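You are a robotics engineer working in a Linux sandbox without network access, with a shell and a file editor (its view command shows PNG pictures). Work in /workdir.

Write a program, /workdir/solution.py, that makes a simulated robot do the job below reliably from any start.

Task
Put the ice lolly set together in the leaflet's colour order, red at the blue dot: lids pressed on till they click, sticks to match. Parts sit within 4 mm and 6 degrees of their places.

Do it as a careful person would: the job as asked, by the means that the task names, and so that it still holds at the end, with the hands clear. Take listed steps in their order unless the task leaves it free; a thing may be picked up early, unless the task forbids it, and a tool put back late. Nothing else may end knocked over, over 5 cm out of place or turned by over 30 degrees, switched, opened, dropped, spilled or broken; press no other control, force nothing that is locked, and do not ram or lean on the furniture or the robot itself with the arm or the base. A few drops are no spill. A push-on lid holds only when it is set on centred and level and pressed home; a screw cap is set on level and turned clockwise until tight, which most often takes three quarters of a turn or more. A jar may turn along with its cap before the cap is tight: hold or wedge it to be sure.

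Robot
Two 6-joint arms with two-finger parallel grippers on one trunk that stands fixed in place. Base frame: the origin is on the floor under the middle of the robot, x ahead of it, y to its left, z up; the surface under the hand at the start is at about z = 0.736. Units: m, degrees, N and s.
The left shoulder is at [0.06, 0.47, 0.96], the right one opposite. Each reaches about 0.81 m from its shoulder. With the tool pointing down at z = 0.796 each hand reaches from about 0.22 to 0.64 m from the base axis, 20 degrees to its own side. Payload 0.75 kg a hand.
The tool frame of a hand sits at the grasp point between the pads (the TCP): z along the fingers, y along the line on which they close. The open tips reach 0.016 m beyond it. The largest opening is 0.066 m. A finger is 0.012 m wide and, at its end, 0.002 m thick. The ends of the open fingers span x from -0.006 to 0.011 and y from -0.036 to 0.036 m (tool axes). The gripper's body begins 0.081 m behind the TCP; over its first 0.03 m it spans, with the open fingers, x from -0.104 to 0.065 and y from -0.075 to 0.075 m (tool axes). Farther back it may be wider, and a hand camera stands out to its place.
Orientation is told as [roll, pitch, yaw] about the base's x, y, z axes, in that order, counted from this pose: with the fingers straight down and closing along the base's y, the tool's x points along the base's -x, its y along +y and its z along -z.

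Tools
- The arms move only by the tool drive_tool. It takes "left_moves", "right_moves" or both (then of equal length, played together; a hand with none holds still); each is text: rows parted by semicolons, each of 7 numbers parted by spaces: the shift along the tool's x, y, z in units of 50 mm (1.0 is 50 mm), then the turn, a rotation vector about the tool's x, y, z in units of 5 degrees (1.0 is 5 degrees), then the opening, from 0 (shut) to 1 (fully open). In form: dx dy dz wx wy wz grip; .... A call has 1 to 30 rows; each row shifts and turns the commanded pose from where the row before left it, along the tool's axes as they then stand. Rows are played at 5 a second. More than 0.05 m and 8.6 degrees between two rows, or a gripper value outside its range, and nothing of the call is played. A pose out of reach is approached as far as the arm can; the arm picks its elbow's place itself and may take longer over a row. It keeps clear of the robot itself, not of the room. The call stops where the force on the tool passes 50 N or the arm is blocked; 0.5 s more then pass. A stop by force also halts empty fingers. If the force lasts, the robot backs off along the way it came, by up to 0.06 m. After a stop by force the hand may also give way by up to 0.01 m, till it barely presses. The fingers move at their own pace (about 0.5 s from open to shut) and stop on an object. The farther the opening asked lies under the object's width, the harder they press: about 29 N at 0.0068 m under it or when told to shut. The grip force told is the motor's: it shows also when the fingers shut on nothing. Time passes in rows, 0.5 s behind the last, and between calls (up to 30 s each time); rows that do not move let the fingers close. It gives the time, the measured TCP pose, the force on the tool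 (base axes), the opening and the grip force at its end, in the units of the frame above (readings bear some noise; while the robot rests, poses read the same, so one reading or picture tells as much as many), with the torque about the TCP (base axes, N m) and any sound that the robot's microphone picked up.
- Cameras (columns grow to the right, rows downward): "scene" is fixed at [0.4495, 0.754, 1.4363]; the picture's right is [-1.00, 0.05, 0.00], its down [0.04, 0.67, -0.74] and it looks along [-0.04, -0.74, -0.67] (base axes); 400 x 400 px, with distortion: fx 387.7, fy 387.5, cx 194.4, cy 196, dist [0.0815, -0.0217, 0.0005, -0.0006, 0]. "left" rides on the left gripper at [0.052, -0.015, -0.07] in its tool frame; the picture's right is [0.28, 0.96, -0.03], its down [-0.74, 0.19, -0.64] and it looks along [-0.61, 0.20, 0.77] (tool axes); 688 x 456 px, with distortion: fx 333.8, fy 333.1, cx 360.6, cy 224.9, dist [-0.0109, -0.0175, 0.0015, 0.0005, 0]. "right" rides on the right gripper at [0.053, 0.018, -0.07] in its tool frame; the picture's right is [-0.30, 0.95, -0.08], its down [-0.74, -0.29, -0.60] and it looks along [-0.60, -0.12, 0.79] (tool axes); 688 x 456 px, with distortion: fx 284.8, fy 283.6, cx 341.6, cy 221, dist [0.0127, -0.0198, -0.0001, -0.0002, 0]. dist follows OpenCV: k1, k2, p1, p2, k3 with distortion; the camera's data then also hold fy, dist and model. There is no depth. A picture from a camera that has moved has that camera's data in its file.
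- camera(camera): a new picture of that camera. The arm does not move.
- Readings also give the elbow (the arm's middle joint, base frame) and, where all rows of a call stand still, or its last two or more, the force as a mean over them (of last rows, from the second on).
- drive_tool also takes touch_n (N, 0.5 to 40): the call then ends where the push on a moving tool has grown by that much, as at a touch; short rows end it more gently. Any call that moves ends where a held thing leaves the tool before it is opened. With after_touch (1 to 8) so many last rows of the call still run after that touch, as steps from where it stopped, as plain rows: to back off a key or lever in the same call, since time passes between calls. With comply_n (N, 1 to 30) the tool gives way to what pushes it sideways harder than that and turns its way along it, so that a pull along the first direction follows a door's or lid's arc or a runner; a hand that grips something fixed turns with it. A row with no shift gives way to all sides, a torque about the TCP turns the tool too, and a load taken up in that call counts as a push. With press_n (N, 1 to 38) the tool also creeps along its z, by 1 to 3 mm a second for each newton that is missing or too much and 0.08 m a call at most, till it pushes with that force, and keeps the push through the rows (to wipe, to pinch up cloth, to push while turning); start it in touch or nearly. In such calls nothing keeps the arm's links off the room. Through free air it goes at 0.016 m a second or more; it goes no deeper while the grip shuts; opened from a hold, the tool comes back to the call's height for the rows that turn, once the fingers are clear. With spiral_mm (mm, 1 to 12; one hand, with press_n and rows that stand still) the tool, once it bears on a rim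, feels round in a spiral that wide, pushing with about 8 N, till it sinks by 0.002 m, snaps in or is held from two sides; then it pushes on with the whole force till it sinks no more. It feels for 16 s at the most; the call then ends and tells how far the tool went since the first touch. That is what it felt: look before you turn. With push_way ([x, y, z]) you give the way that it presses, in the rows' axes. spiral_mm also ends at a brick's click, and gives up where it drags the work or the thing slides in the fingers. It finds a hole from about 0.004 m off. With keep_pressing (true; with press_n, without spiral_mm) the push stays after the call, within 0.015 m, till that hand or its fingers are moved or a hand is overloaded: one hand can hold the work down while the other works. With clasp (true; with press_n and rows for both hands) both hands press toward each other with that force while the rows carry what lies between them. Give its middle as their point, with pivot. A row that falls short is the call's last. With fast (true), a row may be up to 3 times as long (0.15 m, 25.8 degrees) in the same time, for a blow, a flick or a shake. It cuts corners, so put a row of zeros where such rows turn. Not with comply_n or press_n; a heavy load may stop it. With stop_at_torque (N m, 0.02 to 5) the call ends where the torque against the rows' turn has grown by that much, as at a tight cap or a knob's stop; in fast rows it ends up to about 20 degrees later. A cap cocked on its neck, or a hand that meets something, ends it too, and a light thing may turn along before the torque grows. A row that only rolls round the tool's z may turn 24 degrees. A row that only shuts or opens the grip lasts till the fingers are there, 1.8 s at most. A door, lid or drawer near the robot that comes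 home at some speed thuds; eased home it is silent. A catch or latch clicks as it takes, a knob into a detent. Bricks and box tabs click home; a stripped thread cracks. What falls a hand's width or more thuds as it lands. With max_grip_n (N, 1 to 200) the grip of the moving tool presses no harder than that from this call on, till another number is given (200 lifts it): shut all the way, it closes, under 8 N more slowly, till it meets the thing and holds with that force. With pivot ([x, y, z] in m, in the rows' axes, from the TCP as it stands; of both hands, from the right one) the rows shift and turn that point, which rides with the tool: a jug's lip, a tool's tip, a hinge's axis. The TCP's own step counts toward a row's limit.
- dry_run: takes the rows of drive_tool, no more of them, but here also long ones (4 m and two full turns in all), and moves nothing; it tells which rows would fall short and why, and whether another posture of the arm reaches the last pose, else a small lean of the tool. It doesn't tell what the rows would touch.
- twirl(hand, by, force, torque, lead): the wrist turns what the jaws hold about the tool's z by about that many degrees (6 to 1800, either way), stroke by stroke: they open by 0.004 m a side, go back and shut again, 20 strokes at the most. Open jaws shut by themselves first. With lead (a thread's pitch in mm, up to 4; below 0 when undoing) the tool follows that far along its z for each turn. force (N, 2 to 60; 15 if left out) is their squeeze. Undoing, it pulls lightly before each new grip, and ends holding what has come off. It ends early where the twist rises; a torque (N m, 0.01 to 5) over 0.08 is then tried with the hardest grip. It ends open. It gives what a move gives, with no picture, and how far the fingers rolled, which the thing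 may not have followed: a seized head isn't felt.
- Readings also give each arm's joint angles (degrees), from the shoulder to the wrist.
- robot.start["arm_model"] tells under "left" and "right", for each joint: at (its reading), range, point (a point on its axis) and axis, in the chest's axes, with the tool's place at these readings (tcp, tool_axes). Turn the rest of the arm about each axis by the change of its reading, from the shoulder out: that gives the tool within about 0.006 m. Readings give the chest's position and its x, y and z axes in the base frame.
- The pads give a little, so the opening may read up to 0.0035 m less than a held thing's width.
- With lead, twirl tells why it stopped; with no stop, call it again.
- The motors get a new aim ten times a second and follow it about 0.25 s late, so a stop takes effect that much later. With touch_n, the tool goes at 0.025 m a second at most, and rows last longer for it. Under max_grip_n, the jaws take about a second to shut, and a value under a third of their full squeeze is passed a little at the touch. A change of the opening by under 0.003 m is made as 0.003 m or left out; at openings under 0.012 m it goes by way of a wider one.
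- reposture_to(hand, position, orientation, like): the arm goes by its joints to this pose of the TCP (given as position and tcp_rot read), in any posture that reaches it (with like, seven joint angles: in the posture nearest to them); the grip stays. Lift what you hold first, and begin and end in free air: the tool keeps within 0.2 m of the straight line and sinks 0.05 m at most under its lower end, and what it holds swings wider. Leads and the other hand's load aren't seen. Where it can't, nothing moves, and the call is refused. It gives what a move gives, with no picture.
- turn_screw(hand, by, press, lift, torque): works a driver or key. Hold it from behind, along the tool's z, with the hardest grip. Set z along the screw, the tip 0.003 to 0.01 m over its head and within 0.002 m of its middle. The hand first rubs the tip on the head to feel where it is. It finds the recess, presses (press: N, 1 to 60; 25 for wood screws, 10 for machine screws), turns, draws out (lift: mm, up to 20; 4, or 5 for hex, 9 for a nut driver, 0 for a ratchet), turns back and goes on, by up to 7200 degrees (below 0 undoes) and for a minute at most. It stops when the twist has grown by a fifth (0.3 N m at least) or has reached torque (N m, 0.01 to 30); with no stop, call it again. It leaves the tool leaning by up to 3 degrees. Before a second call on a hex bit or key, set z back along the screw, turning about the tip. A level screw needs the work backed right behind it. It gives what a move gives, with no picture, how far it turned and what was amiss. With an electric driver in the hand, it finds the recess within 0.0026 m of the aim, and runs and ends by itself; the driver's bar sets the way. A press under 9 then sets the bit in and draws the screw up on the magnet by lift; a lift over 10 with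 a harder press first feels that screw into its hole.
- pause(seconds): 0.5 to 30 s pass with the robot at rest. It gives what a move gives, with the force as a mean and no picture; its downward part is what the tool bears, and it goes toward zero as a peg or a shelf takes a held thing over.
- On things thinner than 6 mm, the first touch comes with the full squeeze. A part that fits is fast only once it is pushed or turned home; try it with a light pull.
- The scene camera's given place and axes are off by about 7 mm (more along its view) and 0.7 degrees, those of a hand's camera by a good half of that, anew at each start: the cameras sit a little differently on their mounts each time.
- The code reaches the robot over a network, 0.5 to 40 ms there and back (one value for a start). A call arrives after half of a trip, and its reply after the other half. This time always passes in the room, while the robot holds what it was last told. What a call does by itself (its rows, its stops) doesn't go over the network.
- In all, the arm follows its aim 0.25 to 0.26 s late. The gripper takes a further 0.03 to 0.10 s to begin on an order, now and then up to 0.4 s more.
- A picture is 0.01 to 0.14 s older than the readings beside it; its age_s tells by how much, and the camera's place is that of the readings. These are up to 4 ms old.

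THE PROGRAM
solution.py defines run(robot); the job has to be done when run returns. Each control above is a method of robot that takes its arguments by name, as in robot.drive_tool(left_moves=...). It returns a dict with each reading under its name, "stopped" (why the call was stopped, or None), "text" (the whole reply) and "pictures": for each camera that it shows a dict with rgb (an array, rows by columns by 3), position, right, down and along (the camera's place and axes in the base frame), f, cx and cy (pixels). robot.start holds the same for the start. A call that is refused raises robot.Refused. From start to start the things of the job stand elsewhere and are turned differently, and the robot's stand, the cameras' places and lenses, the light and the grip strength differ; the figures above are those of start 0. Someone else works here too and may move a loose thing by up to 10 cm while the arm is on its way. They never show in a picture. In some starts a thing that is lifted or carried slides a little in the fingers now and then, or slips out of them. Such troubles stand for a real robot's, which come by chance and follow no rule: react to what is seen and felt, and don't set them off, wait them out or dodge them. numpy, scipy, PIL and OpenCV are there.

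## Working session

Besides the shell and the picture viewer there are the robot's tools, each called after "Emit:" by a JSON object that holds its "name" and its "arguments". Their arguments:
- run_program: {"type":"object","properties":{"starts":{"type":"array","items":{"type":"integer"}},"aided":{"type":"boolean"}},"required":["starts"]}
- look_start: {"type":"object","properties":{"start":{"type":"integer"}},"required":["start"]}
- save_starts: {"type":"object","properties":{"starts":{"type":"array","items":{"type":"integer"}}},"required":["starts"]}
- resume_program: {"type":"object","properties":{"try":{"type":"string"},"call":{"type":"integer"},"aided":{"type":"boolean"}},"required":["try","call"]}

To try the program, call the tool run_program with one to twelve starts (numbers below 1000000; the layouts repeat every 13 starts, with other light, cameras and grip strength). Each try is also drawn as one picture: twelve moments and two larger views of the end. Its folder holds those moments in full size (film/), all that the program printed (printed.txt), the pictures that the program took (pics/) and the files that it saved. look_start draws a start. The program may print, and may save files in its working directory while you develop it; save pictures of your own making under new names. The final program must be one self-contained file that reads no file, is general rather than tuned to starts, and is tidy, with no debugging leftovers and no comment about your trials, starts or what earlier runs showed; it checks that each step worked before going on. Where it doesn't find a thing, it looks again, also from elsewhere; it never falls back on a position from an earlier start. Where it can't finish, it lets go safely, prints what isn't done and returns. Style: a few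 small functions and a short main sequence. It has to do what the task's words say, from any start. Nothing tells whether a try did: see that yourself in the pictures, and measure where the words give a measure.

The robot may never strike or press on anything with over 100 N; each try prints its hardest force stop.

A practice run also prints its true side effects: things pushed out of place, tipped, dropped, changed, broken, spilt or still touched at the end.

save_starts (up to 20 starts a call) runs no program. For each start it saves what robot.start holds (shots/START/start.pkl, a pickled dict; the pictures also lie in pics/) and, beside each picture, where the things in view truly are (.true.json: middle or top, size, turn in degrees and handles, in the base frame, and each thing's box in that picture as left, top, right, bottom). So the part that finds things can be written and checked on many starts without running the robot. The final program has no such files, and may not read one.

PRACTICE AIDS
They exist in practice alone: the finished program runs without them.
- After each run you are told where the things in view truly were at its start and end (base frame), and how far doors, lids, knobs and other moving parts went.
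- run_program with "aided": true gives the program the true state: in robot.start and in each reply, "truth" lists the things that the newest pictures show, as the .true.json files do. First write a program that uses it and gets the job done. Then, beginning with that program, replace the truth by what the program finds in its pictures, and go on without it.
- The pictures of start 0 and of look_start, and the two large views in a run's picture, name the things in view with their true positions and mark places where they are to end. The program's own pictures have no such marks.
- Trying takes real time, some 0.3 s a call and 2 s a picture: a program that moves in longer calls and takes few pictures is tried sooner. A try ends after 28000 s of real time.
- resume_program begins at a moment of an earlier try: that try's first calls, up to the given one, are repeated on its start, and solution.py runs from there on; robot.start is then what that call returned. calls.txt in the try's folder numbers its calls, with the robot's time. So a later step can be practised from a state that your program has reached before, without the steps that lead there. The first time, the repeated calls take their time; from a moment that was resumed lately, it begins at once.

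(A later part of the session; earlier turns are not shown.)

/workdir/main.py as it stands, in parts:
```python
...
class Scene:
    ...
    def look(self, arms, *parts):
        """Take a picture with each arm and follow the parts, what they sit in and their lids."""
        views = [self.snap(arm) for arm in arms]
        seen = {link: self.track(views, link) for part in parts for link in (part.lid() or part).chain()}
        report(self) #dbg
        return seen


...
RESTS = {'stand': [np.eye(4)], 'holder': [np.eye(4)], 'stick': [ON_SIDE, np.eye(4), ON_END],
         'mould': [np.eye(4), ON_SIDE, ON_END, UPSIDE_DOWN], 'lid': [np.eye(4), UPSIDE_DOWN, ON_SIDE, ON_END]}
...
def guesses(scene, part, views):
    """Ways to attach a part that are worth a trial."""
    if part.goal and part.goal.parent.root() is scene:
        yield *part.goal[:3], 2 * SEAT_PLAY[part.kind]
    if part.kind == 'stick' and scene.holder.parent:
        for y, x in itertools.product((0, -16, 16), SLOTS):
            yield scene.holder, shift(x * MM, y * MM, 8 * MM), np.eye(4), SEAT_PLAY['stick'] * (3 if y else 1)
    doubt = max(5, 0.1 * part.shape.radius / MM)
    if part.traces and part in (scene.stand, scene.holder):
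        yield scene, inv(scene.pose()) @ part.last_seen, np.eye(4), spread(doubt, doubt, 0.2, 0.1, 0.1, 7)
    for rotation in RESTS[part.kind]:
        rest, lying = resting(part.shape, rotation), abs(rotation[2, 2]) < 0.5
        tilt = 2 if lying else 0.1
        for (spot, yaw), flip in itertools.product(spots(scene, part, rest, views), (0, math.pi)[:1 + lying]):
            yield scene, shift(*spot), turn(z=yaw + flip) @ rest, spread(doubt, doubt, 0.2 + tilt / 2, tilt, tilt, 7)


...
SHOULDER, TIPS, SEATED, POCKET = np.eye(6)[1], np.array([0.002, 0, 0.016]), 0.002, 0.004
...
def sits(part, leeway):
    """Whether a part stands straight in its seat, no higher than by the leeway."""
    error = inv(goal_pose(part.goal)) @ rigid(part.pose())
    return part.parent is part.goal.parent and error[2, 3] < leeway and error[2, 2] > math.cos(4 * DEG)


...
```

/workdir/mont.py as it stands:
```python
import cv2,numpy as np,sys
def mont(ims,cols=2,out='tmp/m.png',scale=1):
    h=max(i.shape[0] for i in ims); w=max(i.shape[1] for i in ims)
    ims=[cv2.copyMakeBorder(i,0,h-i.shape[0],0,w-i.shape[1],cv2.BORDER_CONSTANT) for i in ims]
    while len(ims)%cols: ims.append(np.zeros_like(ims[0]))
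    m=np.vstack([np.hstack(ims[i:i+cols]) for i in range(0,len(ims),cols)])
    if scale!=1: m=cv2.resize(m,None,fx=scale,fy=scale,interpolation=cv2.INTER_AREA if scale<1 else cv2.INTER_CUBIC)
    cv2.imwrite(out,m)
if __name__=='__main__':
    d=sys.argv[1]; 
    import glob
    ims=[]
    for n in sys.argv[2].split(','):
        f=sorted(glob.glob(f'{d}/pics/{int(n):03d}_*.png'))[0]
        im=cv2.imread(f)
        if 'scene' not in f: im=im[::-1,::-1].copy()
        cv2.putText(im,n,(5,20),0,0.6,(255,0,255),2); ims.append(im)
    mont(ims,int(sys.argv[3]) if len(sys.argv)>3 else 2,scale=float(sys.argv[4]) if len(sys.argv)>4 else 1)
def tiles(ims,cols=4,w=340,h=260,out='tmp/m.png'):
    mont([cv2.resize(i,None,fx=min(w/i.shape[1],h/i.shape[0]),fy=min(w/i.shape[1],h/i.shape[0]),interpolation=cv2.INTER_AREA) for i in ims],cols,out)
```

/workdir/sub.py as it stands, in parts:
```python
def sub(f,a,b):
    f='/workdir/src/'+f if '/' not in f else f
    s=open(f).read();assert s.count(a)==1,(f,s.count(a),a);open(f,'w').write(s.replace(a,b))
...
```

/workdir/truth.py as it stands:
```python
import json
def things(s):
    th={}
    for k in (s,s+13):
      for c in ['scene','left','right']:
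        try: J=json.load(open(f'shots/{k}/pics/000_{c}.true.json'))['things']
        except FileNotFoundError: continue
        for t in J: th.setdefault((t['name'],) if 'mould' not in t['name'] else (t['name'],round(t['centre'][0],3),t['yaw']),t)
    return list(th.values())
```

```bash
cd /workdir && cat src/p9_job.py src/dev.py src/go.py build.py t18.py
```

```text
# ---------------------------------------------------------------- the job

PLACES = np.mgrid[0.26:0.75:0.04, -0.46:0.57:0.04, 0.78:0.79].reshape(3, -1).T
MIDDLE = PLACES[(abs(PLACES[:, :2] - (0.38, 0.02)) < (0.1, 0.17)).all(1)]
OUT_OF_REACH, TRIES = 50, 10


def own_half(arm, places):
    return places[places[:, 1] * np.sign(arm.shoulder[1]) > -0.05]


def review(scene, views):
    """Hold the loose things against fresh views, and search these for whatever is missing."""
    for part in scene.parts[::-1]:
        if part.root() is scene and not part.done and len(best := clearest(scene, part, views)[:3]) > 1:
            if scene.track(best, part) < SEEN:
                log(' gone', part) #dbg
                part.lose()
    for part in sorted(scene.parts, key=lambda part: part.kind == 'mould') * 2:
        if not part.parent and find(scene, part, views):
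            log(' found', part, 'on', part.parent, part.centre() / MM, rigid(part.pose())[2, :3], '%.2f' % DEV['share']) #dbg
            judge(part)


def search(scene, part):
    """Look for a lost thing: round where it was last seen, all over the table, and where it most seems to be."""
    views, arms, centre = [], [arm for arm in scene.arms if not arm.load()], part.last_seen
    for radius in (0.12, 0.22, np.inf, 0.1):
        log('SEARCH', part, radius) #dbg
        near = PLACES if centre is None else PLACES[norm(PLACES[:, :2] - centre[:2, 3], axis=1) < radius]
        for arm in arms:
            places = own_half(arm, near) if len(arms) > 1 else near
            views += survey(arm, places, (3 + len(places) // 40) * (len(places) > 3), views)
        if views:
            review(scene, views)
            centre = hunch(scene, part, views) if len(near) == len(PLACES) else centre
        if part.parent:
            return
    part.tries += 5
    raise Trouble(f'the {part} was not found')


def explore(scene):
    """Picture the table from both hands till the stand, its dot and the leaflet are found. Returns the views."""
    views, calibrated = [], False
    for _ in range(4):
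        for arm in scene.arms:
            views += survey(arm, dot_places(scene)[:, 0] if calibrated else MIDDLE, 4, [])
            views += survey(arm, own_half(arm, PLACES), 7, views)
        calibrated = calibrated or calibrate(scene, views)
        log('explore', calibrated, len(views), scene.scale()) #dbg
        if calibrated and orient(scene, views) and read_leaflet(scene, views):
            return views
    raise Trouble('the stand, its dot or the leaflet was not found')


def take_stock(scene):
    """Find all things before any is touched."""
    views = explore(scene)
    review(scene, views)
    for part in scene.parts:
        if not part.parent:
            part.last_seen = hunch(scene, part, views)
            with contextlib.suppress(Trouble):
                search(scene, part)


def cost_of(scene, part, goals):
    options = grasps(scene, part, rigid(part.pose())) if part.root() and scene.stand.parent else []
    return [min(best_way(scene, part, options, goal)[0], OUT_OF_REACH) if options else OUT_OF_REACH for goal in goals]


def assign(scene):
    """Give each mould a window within its reach, and each lid and stick its place in the leaflet's order."""
    windows = [Goal(scene.stand, shift(x * MM, 0, 47 * MM), shift(z=-42 * MM), 0.0451) for x in WINDOWS]
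    costs = {mould: cost_of(scene, mould, windows) for mould in scene.moulds}
    row = min(itertools.permutations(scene.moulds), key=lambda row: sum(costs[mould][k] for k, mould in enumerate(row)))
    for window, mould, colour in zip(windows, row, scene.order):
        mould.goal = window
        scene.lids[colour].goal = Goal(mould, shift(z=79 * MM), np.eye(4), 0.006)
        scene.sticks[colour].goal = Goal(scene.lids[colour], shift(z=-56.5 * MM), np.eye(4), 0.0666)


def next_part(scene):
    """The part in a hand, or the next by the leaflet's steps: the hardest first, while there is most room.

    What has failed again and again waits till the others are out of its way.
    """
    held = [part for part in scene.parts if part.parent in scene.arms]
    ranks = {part: (part.tries // 3, list(KINDS).index(part.kind), part.parent is not None) for part in scene.parts
             if part.goal and not part.done and part.tries < TRIES and (part.kind == 'mould' or part.goal.parent.done)}
    first = held or [part for part in ranks if ranks[part] == min(ranks.values())]
    return max(first, key=lambda part: cost_of(scene, part, [part.goal])[0] % OUT_OF_REACH, default=None)


def advance(scene, part):
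    """Bring a part to its place, or to a stopover on the way there."""
    for needed in (part.goal.parent, part, *(lid for lid in scene.lids.values() if lid.clicked and lid.goal.parent is part)):
        if not needed.root():
            search(scene, needed.chain()[0])
    if part.done or not (part.root() and part.goal.parent.root()):
        return
    if part.kind == 'lid' and part.tries % 3 and sits(part, POCKET):
        return tamp(scene, part)
    if part.root() is scene:
        grasp = plan_move(scene, part)[0]
        log('MOVE', part, desc(grasp), grasp.slack) #dbg
        pick(scene, part, grasp)
    place(scene, part, plan_move(scene, part)[1])


def set_aside(scene, part):
    """Put a held part down on a free place; failing that, let it go where it is."""
    arm = part.parent
    ways = [best_way(scene, part, [held_grasp(part)], stop) for group in stopovers(scene, part) for stop in group if not stop.depth]
    with contextlib.suppress(Trouble):
        if stop := min(ways, key=lambda way: way[0], default=[None])[-1]:
            place(scene, part, stop)
    if arm.load():
        arm.grip(arm.get('width') + 0.01)
        part.lose()


def recover(scene, arm):
    """After trouble: feel whether the hand still holds its part, and rise clear. A stubborn part is put down."""
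    part = arm.load()
    arm.grip(arm.opening)
    if part and arm.get('width') < 0.0015:
        part.lose()
    with contextlib.suppress(Trouble):
        for _ in range(4):
            if arm.tool()[2, 3] < scene.pose()[2, 3] + 0.24:
                glide(arm, shift(z=0.02) @ arm.tool(), learn=False)
    if arm.load() and part.tries >= 3:
        set_aside(scene, part)


def assemble(scene):
    checkpoint(scene) #dbg
    while scene.stand.tries < TRIES and (part := next_part(scene)):
        part.tries += 1
        try:
            advance(scene, part)
        except Trouble as trouble:
            print(f'{part}: {trouble}')
            log('TROUBLE', trouble) #dbg
            for arm in scene.arms:
                recover(scene, arm)
        checkpoint(scene) #dbg


def inspect(scene):
    """Look at the set from both hands and judge its parts anew. Tells whether all is done."""
    if scene.stand.parent:
        places = PLACES[norm((PLACES - scene.stand.centre())[:, :2], axis=1) < 0.13]
        views = [view for arm in scene.arms for view in survey(arm, places, 2, [])]
        built = [part for part in scene.parts if scene.stand in part.chain()]
        question(scene, built)
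        shares = [scene.track(clearest(scene, part, views)[:3], part) for part in built]
        for part, share in zip(built, shares):
            log(' FINAL', part, '%.2f' % share) #dbg
            if share < DIMLY_SEEN and not any(other.parent is part for other in built):
                part.lose()
            judge(part)
    return all(part.done for part in scene.parts if part.goal)


def run(robot):
    scene = Scene(robot)
    try:
        take_stock(scene)
        assign(scene)
        for _ in range(3):
            assemble(scene)
            if inspect(scene):
                break
            for part in scene.parts:
                part.tries = min(part.tries, TRIES - 4)
        for arm in scene.arms:
            travel(arm, PARKED)
    except (Trouble, robot.Refused) as trouble:
        print(trouble)
    undone = [str(part) for part in scene.parts if part.kind in KINDS and not part.done]
    print('Not done: ' + ', '.join(undone) if undone else 'The lolly set is put together.')


# ================================================================ dev harness
import pickle, time, sys, traceback, os, io, base64, zlib
np.set_printoptions(suppress=True, precision=2, linewidth=200, floatmode='fixed')
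UNIT = spread(1, 1, 1, 1, 1, 1)
FITS, DEV = [], dict(n=0, file=None, pics=True)
T0 = time.time()
def unit(v): return v / norm(v)
def log(*a):
    if DEV['file']: print('#%d' % DEV['n'], *a, file=DEV['file'], flush=True)
def desc(p):
    g = p.pose; return '%s%s%+d%s' % (p.arm.side[0], 'se'[int(abs(g[0, 1]) > .72)], round(math.degrees(math.acos(-g[2, 2])) * np.sign(-g[2, 0])), 'k' if .1 < abs(g[0, 1]) < .9 else '')
def overlay(scene, view, parts=None, z=1):
    im = np.clip(view.rgb[:, :, ::-1], 0, 255).astype(np.uint8).copy()
    if z != 1: im = cv2.resize(im, None, fx=z, fy=z, interpolation=cv2.INTER_CUBIC)
    for p in parts or scene.placed():
        if not p.root(): continue
        e = outline(view, p, inv(view.pose) @ p.pose(), *scene.around(view, p))
        for u in e.pixels: cv2.circle(im, tuple(np.round(((u + .5) * z - .5) * 16).astype(int)), 10, (255, 0, 255), -1, cv2.LINE_AA, 4)
    return im[::-1, ::-1].copy()
def report(scene):
    for view in {id(f[0]): f[0] for f in FITS}.values():
        fs = [f for f in FITS if f[0] is view]
        if not hasattr(view, 'n') or view.n < DEV['n'] - 1: continue
        log('  pic', view.n, view.arm.side[0], ' '.join(p.kind + ':' + ('-' if f is None else '%.2f/%d/%d' % (f.quality, m, f.count)) for v, p, f, m in fs))
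        if DEV['pics']: cv2.imwrite('o%04d.jpg' % view.n, overlay(scene, view, list({f[1] for f in fs})), [1, 90])
    FITS.clear()
_snap = Scene.snap
def snap(self, arm):
    v = _snap(self, arm); v.n = DEV['n']; return v
Scene.snap = snap
Scene.__str__ = lambda s: 'table'
class Tap:
    def __init__(s, robot):
        s.r, s.start, s.Refused, s.log = robot, robot.start, robot.Refused, []
    def __getattr__(s, name):
        if name.startswith('__'): raise AttributeError(name)
        def call(**kw):
            if DEV['pics'] and time.time() - T0 > DEV.get('limit', 3000): log('TIME LIMIT'); print('DEV TIME LIMIT'); raise KeyboardInterrupt
            t = time.time(); r = getattr(s.r, name)(**kw); DEV['n'] += 1; DEV[name] = DEV.get(name, 0) + np.array([time.time() - t, 1])
            s.log.append((name, kw, dict(r, pictures={c: dict(p, rgb=None) for c, p in r.get('pictures', {}).items()})))
            extra = [l for l in r['text'].split('\n') if l.strip() and not l.startswith(('left', 'right', 'chest', 't:', 'stops so'))]
            if name == 'drive_tool' and (extra or r['stopped']): log('  TEXT', extra)
            return r
        return call
class Pick(pickle.Pickler):
    def persistent_id(s, o):
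        if isinstance(o, Tap): return 'tap'
        if isinstance(o, type) and globals().get(o.__name__) is o: return 'class ' + o.__name__
        for k, v in SHAPES.items():
            if o is v: return 'shape ' + k
def thaw(data, tap):
    u = pickle.Unpickler(io.BytesIO(data))
    u.persistent_load = lambda p: tap if p == 'tap' else globals()[p[6:]] if p.startswith('class') else SHAPES[p[6:]]
    scene, DEV['n'], RNG.bit_generator.state = u.load()
    return scene
def checkpoint(scene):
    log('CHECKPOINT cpu %.0f' % time.process_time(), DEV.get('camera'), DEV.get('drive_tool'))
    if DEV['pics']: Pick(open('ck%04d.pkl' % DEV['n'], 'wb')).dump((scene, DEV['n'], RNG.bit_generator.state))
    DEV['parts'] = DEV.get('parts', 99) - 1
    if DEV['parts'] < 0: raise KeyboardInterrupt
_run = run
def run(robot):
    global Scene, assign, explore
    tap = Tap(robot); DEV['file'] = DEV['file'] or open('log.txt', 'w')
    if 'CK' in globals():
        scene = thaw(zlib.decompress(base64.b64decode(CK)), tap); keep = Scene
        def Scene(robot):
            global Scene
            Scene = keep; return scene
        assign = explore = lambda *a: None
    try: _run(tap)
    except KeyboardInterrupt: pass
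    except BaseException: log(traceback.format_exc()); print('CRASH', traceback.format_exc()[-200:])
    finally: pickle.dump(dict(start=tap.start, log=tap.log), open('log.pkl', 'wb'))
import glob,sys,re
full=''.join(open(f).read() for f in sorted(glob.glob('/workdir/src/p*.py')))
clean=''.join(l for l in full.splitlines(True) if not l.rstrip().endswith('#dbg'))
open('/workdir/final.py','w').write(clean)
extra=''.join(open('/workdir/src/%s.py'%n).read() for n in sys.argv[1:] if n!='off')
open('/workdir/main.py','w').write(full+open('/workdir/src/dev.py').read())
if 'off' not in sys.argv: open('/workdir/solution.py','w').write(full+extra if extra else clean)
from off import *
import resource
mem=lambda:resource.getrusage(0).ru_maxrss//1024
for run in sys.argv[1:]:
    run,_,upto=run.partition(':')
    upto=int(upto) if upto else int([l for l in open('runs/%s/log.txt'%run) if 'explore' in l][0].split()[0][1:])
    scene,views=load(run,upto);t=time.time();DEV['file']=io.StringIO()
    out=[run,calibrate(scene,views),read_leaflet(scene,views),DEV['file'].getvalue()[3:].strip()]
    review(scene,views);FITS.clear()
    out+=[l.split()[3][0]+l.split()[-1][2:] for l in DEV['file'].getvalue().split('\n') if 'found' in l]
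    for p in scene.parts:
        if not p.parent: h=hunch(scene,p,views);out+=['MISS(%s)'%p,None if h is None else h[:2,3]]
        elif rigid(p.pose())[2,2]<.9: out+=['LYING(%s)'%p,p.centre()]
    print(*out,'| %d MB %.0f s'%(mem(),time.time()-t),flush=True)
```

```bash
cd /workdir && sed -i 's/out=\[run,calibrate(scene,views),read_leaflet/out=[run,calibrate(scene,views),orient(scene,views),read_leaflet/' t18.py && ls runs | tail -50 | tr '\n' ' ' && cat off.py && df -h /workdir | tail -1
```

```text
002_start0 003_start0 003_start4 003_start9 004_start0 005_start0 005_start2 005_start4 006_start0 007_start0 008_start0 009_start0 010_start0 011_start0 012_start0 013_start0 014_start0 015_start0 016_start105 016_start107 016_start109 016_start110 017_start117 017_start119 017_start121 017_start122 017_start124 017_start125 017_start126 017_start127 017_start128 017_start129 019_start132 019_start134 019_start138 019_start141 019_start142 019_start145 019_start147 019_start151 020_start156 020_start157 020_start158 020_start159 020_start161 020_start162 020_start163 020_start165 import sys,pickle,time,importlib,os,glob
os.environ.get('NB') or os.system('python3 /workdir/build.py off')
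import main as S
from main import *
from mont import mont,tiles
from truth import things
class Stub:
    def __init__(s,start): s.start=start
def getlog(path):
    path=path if '/' in path else 'runs/'+path
    L=pickle.load(open(path+'/log.pkl','rb'));files=sorted(glob.glob(path+'/pics/*.png'),key=lambda f:int(os.path.basename(f).split('_')[0]));cams=[r for n,k,r in L['log'] if n=='camera']
    for r,f in zip(cams,files[len(files)-len(cams):]):
        for p in r['pictures'].values(): p['file']=f
    return L
def pic(p):
    return p if p['rgb'] is not None else dict(p,rgb=cv2.imread(p['file'])[:,:,::-1])
def load(path,upto=None):
    L=getlog(path);scene=Scene(Stub(L['start']));views=[]
    for i,(n,k,r) in enumerate(L['log'][:upto]):
        if n=='drive_tool':
            for a in scene.arms: a.reply=r;a.note(a.solve(a.reading(),np.inf))
        if n=='camera':
            a=scene.arms[k['camera']=='right'];views.append(View(pic(r['pictures'][a.side]),a));views[-1].truth=r.get('truth');views[-1].n=i+1
    return scene,views
def yaw(p): T=p.pose();return math.degrees(math.atan2(T[1,0],T[0,0]))
def truthify(scene,n):
    th=things(n%13);s=scene.scale();m=iter(scene.moulds);z0=[t for t in th if t['name']=='lolly stand'][0]['foot_top_z'][0]
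    for t in th:
        k=t['name'].split()[-1];c=t['name'].split()[0]
        p={'holder':scene.holder,'lid':scene.lids.get(c),'stick':scene.sticks.get(c)}.get(k) if k!='mould' else next(m,None)
        if p: p.attach(scene,shift(*np.array(t['centre'][:2])/s,.008*(k=='stick')),turn(z=t['yaw']*DEG),spread(3,3,.5,2,2,2) if k=='stick' else spread(3,3,.3,.1,.1,1.5))
class End(BaseException): pass
class Replay:
    class Refused(Exception): pass
        s.L=getlog(path);s.start=s.L['start'];s.stop=1e9
        t=open('runs/'+path+'/log.txt').readline();s.base=int(t.split()[0][1:]) if 'CHECKPOINT' in t else 0
    def __getattr__(s,name):
        def call(**kw):
            i=DEV['n']-s.base
            if i>=len(s.L['log']) or DEV['n']>=s.stop or s.L['log'][i][0]!=name or set(kw)!=set(s.L['log'][i][1]) or kw.get('camera')!=s.L['log'][i][1].get('camera'): raise End(DEV['n'])
            r=s.L['log'][i][2]
            return dict(r,pictures={c:pic(p) for c,p in r['pictures'].items()})
        return call
def replay(path,ck=None,stop=1e9,quiet=False):
    "returns (scene, {function name: its locals}) where the replay ended"
    R=Replay(path);R.stop=stop;tap=Tap(R);DEV.update(n=0,pics=False,file=None if quiet else sys.stdout)
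    keep=S.Scene,S.assign,S.take_stock
    if ck:
        scene=thaw(open('runs/%s/ck%04d.pkl'%(path,ck),'rb').read(),tap);S.Scene=lambda r:scene;S.assign=S.take_stock=lambda *a:None
    try: S.run(tap)
    except BaseException as e:
        print('ENDED',repr(e));tb=e.__traceback__;F={}
        while tb: F[tb.tb_frame.f_code.co_name]=dict(tb.tb_frame.f_locals);tb=tb.tb_next
        return F['run']['scene'],F
    finally: S.Scene,S.assign,S.take_stock=keep
def ckpt(path,ck): return thaw(open('runs/%s/ck%04d.pkl'%(path,ck),'rb').read(),None)
def zoom(scene,view,parts,z=3,pad=25):
    "crop round parts[0]; green = matched edge samples, red = not"
    im=cv2.resize(np.clip(view.rgb[:,:,::-1],0,255).astype(np.uint8),None,fx=z,fy=z,interpolation=cv2.INTER_CUBIC);box=None
    for p in parts:
        e=outline(view,p,inv(view.pose)@p.pose(),*scene.around(view,p))
        if not len(e.pixels): continue
        f=contrasts(view.channels(p.colour),e,1).max(1)
        for u,c in zip(e.pixels,f): cv2.circle(im,tuple(np.round(((u+.5)*z-.5)*16).astype(int)),16,(0,255,0) if c>.8 else (0,0,255),-1,cv2.LINE_AA,4)
        if box is None: c=view.project(carry(inv(view.pose)@p.pose(),p.shape.corners))[0];box=np.int32(np.maximum(c.min(0)-pad,0)*z),np.int32((c.max(0)+pad)*z)
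    return im[box[0][1]:box[1][1],box[0][0]:box[1][0]][::-1,::-1].copy()
VIEWS={}
def _keep(self,arm,f=Scene.snap):
    v=f(self,arm);VIEWS[v.n]=v;return v
Scene.snap=_keep
/dev/vda        252G  7.7G   74G  10% /
```

```bash
cd /workdir && python3 build.py off && export NB=1 OMP_NUM_THREADS=1 OPENBLAS_NUM_THREADS=1 && (timeout 560 python3 t18.py 019_start132 019_start134 019_start138 019_start141 019_start142 019_start145 019_start147 019_start151 > tmp/a.txt 2>&1 & timeout 560 python3 t18.py 020_start156 020_start157 020_start158 020_start159 020_start161 020_start162 020_start163 020_start165 > tmp/b.txt 2>&1; wait); cat tmp/a.txt tmp/b.txt
```

```text
019_start132 True True True dot [0.00 1.46] h77 l95 l95 l98 l97 s82 s83 s98 s99 m86 m85 m85 m87 | 223 MB 12 s
019_start134 True True True dot [0.00 2.46] h89 l95 l96 l98 l88 s84 s90 s98 s96 m91 m88 m86 m85 | 223 MB 9 s
019_start138 True True True dot [0.00 0.97] h84 l96 l90 l95 l89 s86 s93 s97 s97 m91 m91 m86 m87 | 235 MB 9 s
019_start141 True True True dot [0.00 0.66] h93 l97 l85 l96 l98 s95 s99 s00 s94 m77 m78 m78 MISS(white mould) [ 0.85 -0.31] | 235 MB 62 s
019_start142 True True True dot [0.00 1.83] h74 l99 l96 l97 l91 s96 s98 s97 s97 m84 m91 m90 m92 | 259 MB 10 s
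019_start145 True True True dot [0.00 2.35] h84 l97 l95 l95 l97 s90 s90 s98 s96 m89 m87 m90 m89 | 259 MB 9 s
019_start147 True True True dot [0.00 3.02] h85 l97 l94 l97 l91 s87 s96 s00 s99 m88 m87 m82 m78 | 259 MB 28 s
019_start151 True True True dot [0.00 0.54] h74 l94 l96 l92 l96 s95 s86 s99 s97 m86 m88 m86 m86 | 259 MB 11 s
020_start156 True True True dot [0.00 2.98] h77 l97 l97 l98 l95 s94 s98 s00 s96 m90 m86 m91 m80 | 223 MB 20 s
020_start157 True True True dot [0.00 0.62] h83 l92 l89 l93 l95 s89 s88 s93 s99 m92 m94 m90 m91 | 223 MB 10 s
020_start158 True True True dot [0.00 0.74] h81 l98 l91 l95 l94 s86 s87 s00 s83 m86 m86 m83 m87 | 242 MB 13 s
020_start159 True True True dot [2.12 0.00] h85 l94 l92 l89 l95 s84 s88 s00 s99 m90 m88 m92 m93 | 247 MB 9 s
020_start161 True True True dot [2.13 0.00] h79 l96 l78 l97 l96 s81 s98 s84 m90 m87 m88 m88 s87 LYING(yellow lid) [ 0.71 -0.25  0.76] | 250 MB 33 s
020_start162 True True True dot [0.00 0.81] h83 l84 l86 l95 l89 s92 s76 s00 s96 m84 m91 m87 m91 | 253 MB 16 s
020_start163 True True True dot [0.00 1.38] h87 l98 l97 l90 l94 s90 s90 s00 s97 m82 m85 m89 m89 | 256 MB 8 s
020_start165 True True True dot [1.02 0.00] h84 l97 l96 l94 l91 s86 s88 s97 s94 m92 m87 m88 m85 | 271 MB 11 s
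```

```bash
cd /workdir && grep -n -E "found|explore|dot|SEARCH|TROUBLE|gone" runs/020_start161/log.txt | head -40; cat t27.py t28.py
```

```text
1:#63  dot [2.18 0.00]
2:#63 explore True 22 0.9824241907035528
3:#63  found wood holder on table [592.03  -3.70 767.99] [ 0.00 -0.00  1.00] 0.78
4:#63  found red lid on table [ 546.63 -142.16  757.81] [ 0.00 -0.00  1.00] 0.97
5:#63  found yellow lid on table [ 705.47 -250.65  758.29] [ 0.00 -0.00 -1.00] 0.78
6:#63  found green lid on table [ 293.67 -211.30  758.12] [-0.00  0.00  1.00] 0.97
7:#63  found blue lid on table [ 417.99 -306.28  757.46] [-0.00 -0.00  1.00] 0.96
8:#63  found red stick on wood holder [589.95 -31.10 807.20] [0.01 0.04 1.00] 0.71
9:#63  found yellow stick on wood holder [588.86 -78.42 807.94] [0.01 0.03 1.00] 0.92
10:#63  found green stick on wood holder [598.22  68.67 808.22] [0.00 0.02 1.00] 0.98
11:#63  found blue stick on wood holder [591.79  19.31 807.73] [ 0.00 -0.03  1.00] 0.97
12:#63  found white mould on table [375.74 120.10 790.20] [0.00 0.00 1.00] 0.90
13:#63  found white mould on table [520.73  60.77 790.33] [ 0.00 -0.00  1.00] 0.87
14:#63  found white mould on table [418.79 260.66 789.22] [-0.00 -0.00  1.00] 0.88
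15:#63  found white mould on table [525.06 187.43 789.12] [-0.00 -0.00  1.00] 0.88
79:#118 TROUBLE INJECTED DROP
81:#126 SEARCH white mould 0.12
82:#134  found white mould on table [604.13 204.69 768.98] [-1.00 -0.01  0.04] 0.98
452:#453 TROUBLE there is no way to bring the yellow lid to its place
462:#473 TROUBLE the right arm cannot reach there
475:#488 TROUBLE the right arm cannot reach there
704:#698 SEARCH yellow lid 0.12
705:#707  found yellow lid on table [ 706.67 -249.94  756.43] [-0.00 -0.00  1.00] 0.83
from off import *
run,ck,stop=sys.argv[1],int(sys.argv[2]),int(sys.argv[3])
keep=S.review;got=[]
def spy(scene,views):
    got.append(list(views))
    if DEV['n']>=stop: raise End
    keep(scene,views)
S.review=spy
scene,F=replay(run,ck,1e9,quiet=True);part=F['search']['part'];views=got[-1]
Pick(open('tmp/search.pkl','wb')).dump(((scene,part,views),0,RNG.bit_generator.state))
from off import *
scene,part,views=thaw(open(sys.argv[1] if len(sys.argv)>1 else 'tmp/search.pkl','rb').read(),None);st=scene.belief.state();res=[]
for g in guesses(scene,part,views):
    part.attach(*g);FITS.clear();c0=part.centre()/MM;a=agreement(scene,part,views);q=[(v.n,f and float(round(f.quality,2))) for v,_,f,m in FITS]
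    m=max([x[1] or 0 for x in q]+[0])
    if m>.4:
        print(c0,part.centre()/MM,rigid(part.pose())[2,:3],round(yaw(part)),'%.2f'%a,q);res.append((a+m,[zoom(scene,v,[part],3) for v in clearest(scene,part,views)[:4]]))
    scene.belief.restore(st);part.parent=None
res.sort(key=lambda r:-r[0]);tiles([i for r in res[:3] for i in (r[1]*4)[:4]])
```

```bash
cd /workdir && grep -n -E "found|explore|SEARCH|TROUBLE|gone|MOVE|JUDGE|FINAL|TAMP" runs/020_start161/log.txt | sed -n 15,100p | cut -c1-150; cat runs/020_start161/printed.txt; ls runs/020_start161 | grep -v '^o0' | head -40; python3 -c "
from truth import things
for t in things(161%13): print(t['name'],t['centre'],t['yaw'])"
```

```text
17:#63 MOVE white mould rs+36 0
60:#101  JUDGE white mould [-1.26  0.56 -0.41  0.06  1.20 -0.49] True
62:#101 MOVE white mould ls+28 0
79:#118 TROUBLE INJECTED DROP
81:#126 SEARCH white mould 0.12
82:#134  found white mould on table [604.13 204.69 768.98] [-1.00 -0.01  0.04] 0.98
83:#134 MOVE white mould ls+108 0
100:#152 MOVE white mould ls+44 0
146:#192  JUDGE white mould [ 1.96  0.48  0.32 -0.17 -1.32 -0.19] True
148:#192 MOVE white mould le+12 0
201:#237  JUDGE white mould [ 0.01  0.61 -0.29 -0.11  0.42 -0.23] True
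203:#237 MOVE white mould ls+12 0
241:#273  JUDGE white mould [-0.02  0.23 -0.06 -0.00 -0.11  0.16] True
243:#273 MOVE blue lid rs+12 0
298:#324  JUDGE white mould [ 0.07  0.14  0.25  0.54 -0.25 -0.02] True
299:#324  JUDGE blue lid [-0.06 -0.13  0.84 -1.07  0.29  0.00] True
301:#324 MOVE red lid rs+4 0
361:#378  JUDGE white mould [-0.24  0.40  0.01  0.36  0.80  0.23] True
362:#378  JUDGE red lid [ 0.08 -0.09  0.09 -0.71 -0.84 -0.11] True
364:#378 MOVE green lid rs+4 0
402:#414  JUDGE white mould [-0.16 -0.40  0.12 -0.72 -0.13 -0.55] True
403:#414  JUDGE green lid [-0.08 -0.01  0.30  0.07  0.37 -0.07] True
406:#414 MOVE white mould rs+4 0
450:#453  JUDGE white mould [-0.76  0.68  0.62  0.26  0.41 -0.20] True
452:#453 TROUBLE there is no way to bring the yellow lid to its place
454:#463 MOVE red stick re+52 0
462:#473 TROUBLE the right arm cannot reach there
464:#477 MOVE red stick rs+52 0
475:#488 TROUBLE the right arm cannot reach there
477:#494 MOVE red stick re+52 0
549:#562  JUDGE white mould [-1.37  1.27 -0.34 -0.17 -0.34  0.02] True
550:#562  JUDGE red lid [-0.52  0.45 -0.35  0.56  0.65  0.02] True
551:#562  JUDGE red stick [-0.19  0.14  0.66  0.02 -0.00  0.89] True
553:#562 MOVE blue stick le+44 0
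610:#620  JUDGE white mould [ 0.25 -0.45 -0.77  0.42 -0.69 -0.06] True
611:#620  JUDGE blue lid [-0.09 -0.26  0.52 -0.40  0.16  0.15] True
612:#620  JUDGE blue stick [-0.68 -0.21  0.88 -0.21  0.33 -0.38] True
614:#620 MOVE green stick le+36 0
700:#698  JUDGE white mould [ 1.07  1.61  0.31  1.07 -0.54 -0.04] True
701:#698  JUDGE green lid [-0.04  0.18 -0.22 -0.30 -0.04 -0.03] True
702:#698  JUDGE green stick [-1.23 -0.59  0.32 -0.64  1.13  0.50] True
704:#698 SEARCH yellow lid 0.12
705:#707  found yellow lid on table [ 706.67 -249.94  756.43] [-0.00 -0.00  1.00] 0.83
706:#707 MOVE yellow lid re+35 0.3
769:#764  JUDGE white mould [-1.96  0.83 -0.16  0.64  1.76  0.34] True
770:#764  JUDGE yellow lid [-0.20  0.15  0.29  1.34  1.64  0.25] True
772:#764 MOVE yellow stick re+36 0
860:#841  JUDGE white mould [ 0.63 -0.80  0.48 -0.29 -0.13  0.11] True
861:#841  JUDGE yellow lid [-0.17  0.17  0.16  0.21  0.21 -0.07] True
862:#841  JUDGE yellow stick [-1.01  0.51 -2.04 -0.57  0.16 -7.96] True
864:#854  FINAL white stand 0.91
865:#854  FINAL white mould nan
866:#854  JUDGE white mould [-0.20 -1.01 -0.91 -0.69 -0.23  1.36] True
867:#854  FINAL white mould nan
868:#854  JUDGE white mould [ 0.14 -0.21 -0.25  0.49 -0.04 -0.13] True
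869:#854  FINAL white mould nan
870:#854  JUDGE white mould [ 0.24 -0.06 -0.45  0.17 -0.09 -0.31] True
871:#854  FINAL white mould nan
872:#854  JUDGE white mould [ 0.55 -0.35 -0.23 -0.12  0.24  0.30] True
873:#854  FINAL red lid 1.05
874:#854  JUDGE red lid [-0.13 -0.17 -0.22 -0.25  0.19  0.61] True
875:#854  FINAL yellow lid 0.98
876:#854  JUDGE yellow lid [-0.24  0.09 -0.06  0.13  0.34  0.13] True
877:#854  FINAL green lid 1.02
878:#854  JUDGE green lid [ 0.06 -0.06 -0.11 -0.09 -0.08 -0.14] True
879:#854  FINAL blue lid 1.04
880:#854  JUDGE blue lid [ 0.03 -0.18 -0.06 -0.26 -0.05 -0.05] True
881:#854  FINAL red stick 1.04
882:#854  JUDGE red stick [-0.19  0.06 -0.01  1.02  0.21  0.41] True
883:#854  FINAL yellow stick 1.06
884:#854  JUDGE yellow stick [-0.49 -0.33 -0.22  0.01  0.43  1.10] True
885:#854  FINAL green stick 1.07
886:#854  JUDGE green stick [-0.22 -0.13  0.09 -0.42  0.08 -0.18] True
887:#854  FINAL blue stick 1.07
888:#854  JUDGE blue stick [-0.05 -0.10 -0.06  0.15 -0.05  0.35] True
white mould: INJECTED DROP
yellow lid: there is no way to bring the yellow lid to its place
red stick: the right arm cannot reach there
red stick: the right arm cannot reach there
The lolly set is put together.
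calls.txt
ck0063.pkl
ck0101.pkl
ck0126.pkl
ck0152.pkl
ck0192.pkl
ck0237.pkl
ck0273.pkl
ck0324.pkl
ck0378.pkl
ck0414.pkl
ck0453.pkl
ck0463.pkl
ck0477.pkl
ck0494.pkl
ck0562.pkl
ck0620.pkl
ck0698.pkl
ck0764.pkl
ck0841.pkl
film
film.png
log.pkl
log.txt
pics
printed.txt
solution.py
lolly stand [0.408, -0.062, 0.771] 97.0
lolly mould [0.38, 0.119, 0.788] -153.0
red lolly stick [0.597, -0.03, 0.807] 86.0
lolly mould [0.423, 0.259, 0.788] -15.0
yellow lolly stick [0.594, -0.08, 0.807] -94.0
lolly mould [0.526, 0.059, 0.788] -107.0
green lolly stick [0.603, 0.068, 0.807] -94.0
lolly mould [0.529, 0.186, 0.788] -25.0
blue lolly stick [0.597, 0.019, 0.807] 86.0
red drip lid [0.55, -0.143, 0.754] 11.0
yellow drip lid [0.712, -0.251, 0.754] 134.0
green drip lid [0.298, -0.212, 0.754] 138.0
blue drip lid [0.423, -0.308, 0.754] 49.0
stick holder [0.597, -0.006, 0.765] -94.0
leaflet [0.766, 0.055, 0.878] -83.0
```

```bash
cd /workdir && cat sub.py && cat > e1.py <<'E'
from sub import *
sub('p6_find', "    for rotation in RESTS[part.kind]:\n", "    for rotation in RESTS[part.kind][:1 if part.last_seen is None else None]:\n")
sub('p6_find', '"""Ways to attach a part that are worth a trial."""', '"""Ways to attach a part that are worth a trial. Its rarer ways to lie are left to a closer look."""')
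sub('p8_handle', "error[2, 3] < leeway and", "-POCKET < error[2, 3] < leeway and")
E
python3 e1.py; cat src/go.py; grep -n "limit" src/dev.py
```

```text
def sub(f,a,b):
    f='/workdir/src/'+f if '/' not in f else f
    s=open(f).read();assert s.count(a)==1,(f,s.count(a),a);open(f,'w').write(s.replace(a,b))
def between(f,a,b,new):
    f='/workdir/src/'+f;s=open(f).read();i=s.index(a);j=s.index(b,i+1) if b else len(s);open(f,'w').write(s[:i]+new+s[j:])
_run = run
def run(robot):
    global Scene, assign, explore
    tap = Tap(robot); DEV['file'] = DEV['file'] or open('log.txt', 'w')
    if 'CK' in globals():
        scene = thaw(zlib.decompress(base64.b64decode(CK)), tap); keep = Scene
        def Scene(robot):
            global Scene
            Scene = keep; return scene
        assign = explore = lambda *a: None
    try: _run(tap)
    except KeyboardInterrupt: pass
    except BaseException: log(traceback.format_exc()); print('CRASH', traceback.format_exc()[-200:])
    finally: pickle.dump(dict(start=tap.start, log=tap.log), open('log.pkl', 'wb'))
40:            if DEV['pics'] and time.time() - T0 > DEV.get('limit', 3000): log('TIME LIMIT'); print('DEV TIME LIMIT'); raise KeyboardInterruptTraceback (most recent call last):
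  File "/workdir/e1.py", line 2, in <module>
    sub('p6_find', "    for rotation in RESTS[part.kind]:\n", "    for rotation in RESTS[part.kind][:1 if part.last_seen is None else None]:\n")
    ~~~^^^^^^^^^^^^^^^^^^^^^^^^^^^^^^^^^^^^^^^^^^^^^^^^^^^^^^^^^^^^^^^^^^^^^^^^^^^^^^^^^^^^^^^^^^^^^^^^^^^^^^^^^^^^^^^^^^^^^^^^^^^^^^^^^^^^^^^^^
  File "/workdir/sub.py", line 3, in sub
    s=open(f).read();assert s.count(a)==1,(f,s.count(a),a);open(f,'w').write(s.replace(a,b))
      ~~~~^^^
FileNotFoundError: [Errno 2] No such file or directory: '/workdir/src/p6_find'
```

```bash
cd /workdir && sed -i "s/'p6_find'/'p6_find.py'/; s/'p8_handle'/'p8_handle.py'/" e1.py && python3 e1.py && sed -i 's/assign, explore/assign, take_stock/; s/assign = explore/assign = take_stock/' src/go.py && sed -i "s/DEV.get('limit', 3000)/DEV.get('limit', 4500)/" src/dev.py && python3 build.py dev go && export NB=1 OMP_NUM_THREADS=1 && python3 t18.py 020_start161 019_start141
```

```text
020_start161 True True True dot [2.13 0.00] h79 l96 l97 l96 s85 s98 s81 m90 m87 m88 m88 s87 MISS(yellow lid) [ 0.70 -0.25] | 215 MB 20 s
019_start141 True True True dot [0.00 0.67] h93 l97 l85 l96 l98 s94 s99 s00 s94 m76 m78 m78 MISS(white mould) [0.17 0.11] | 215 MB 17 s
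```

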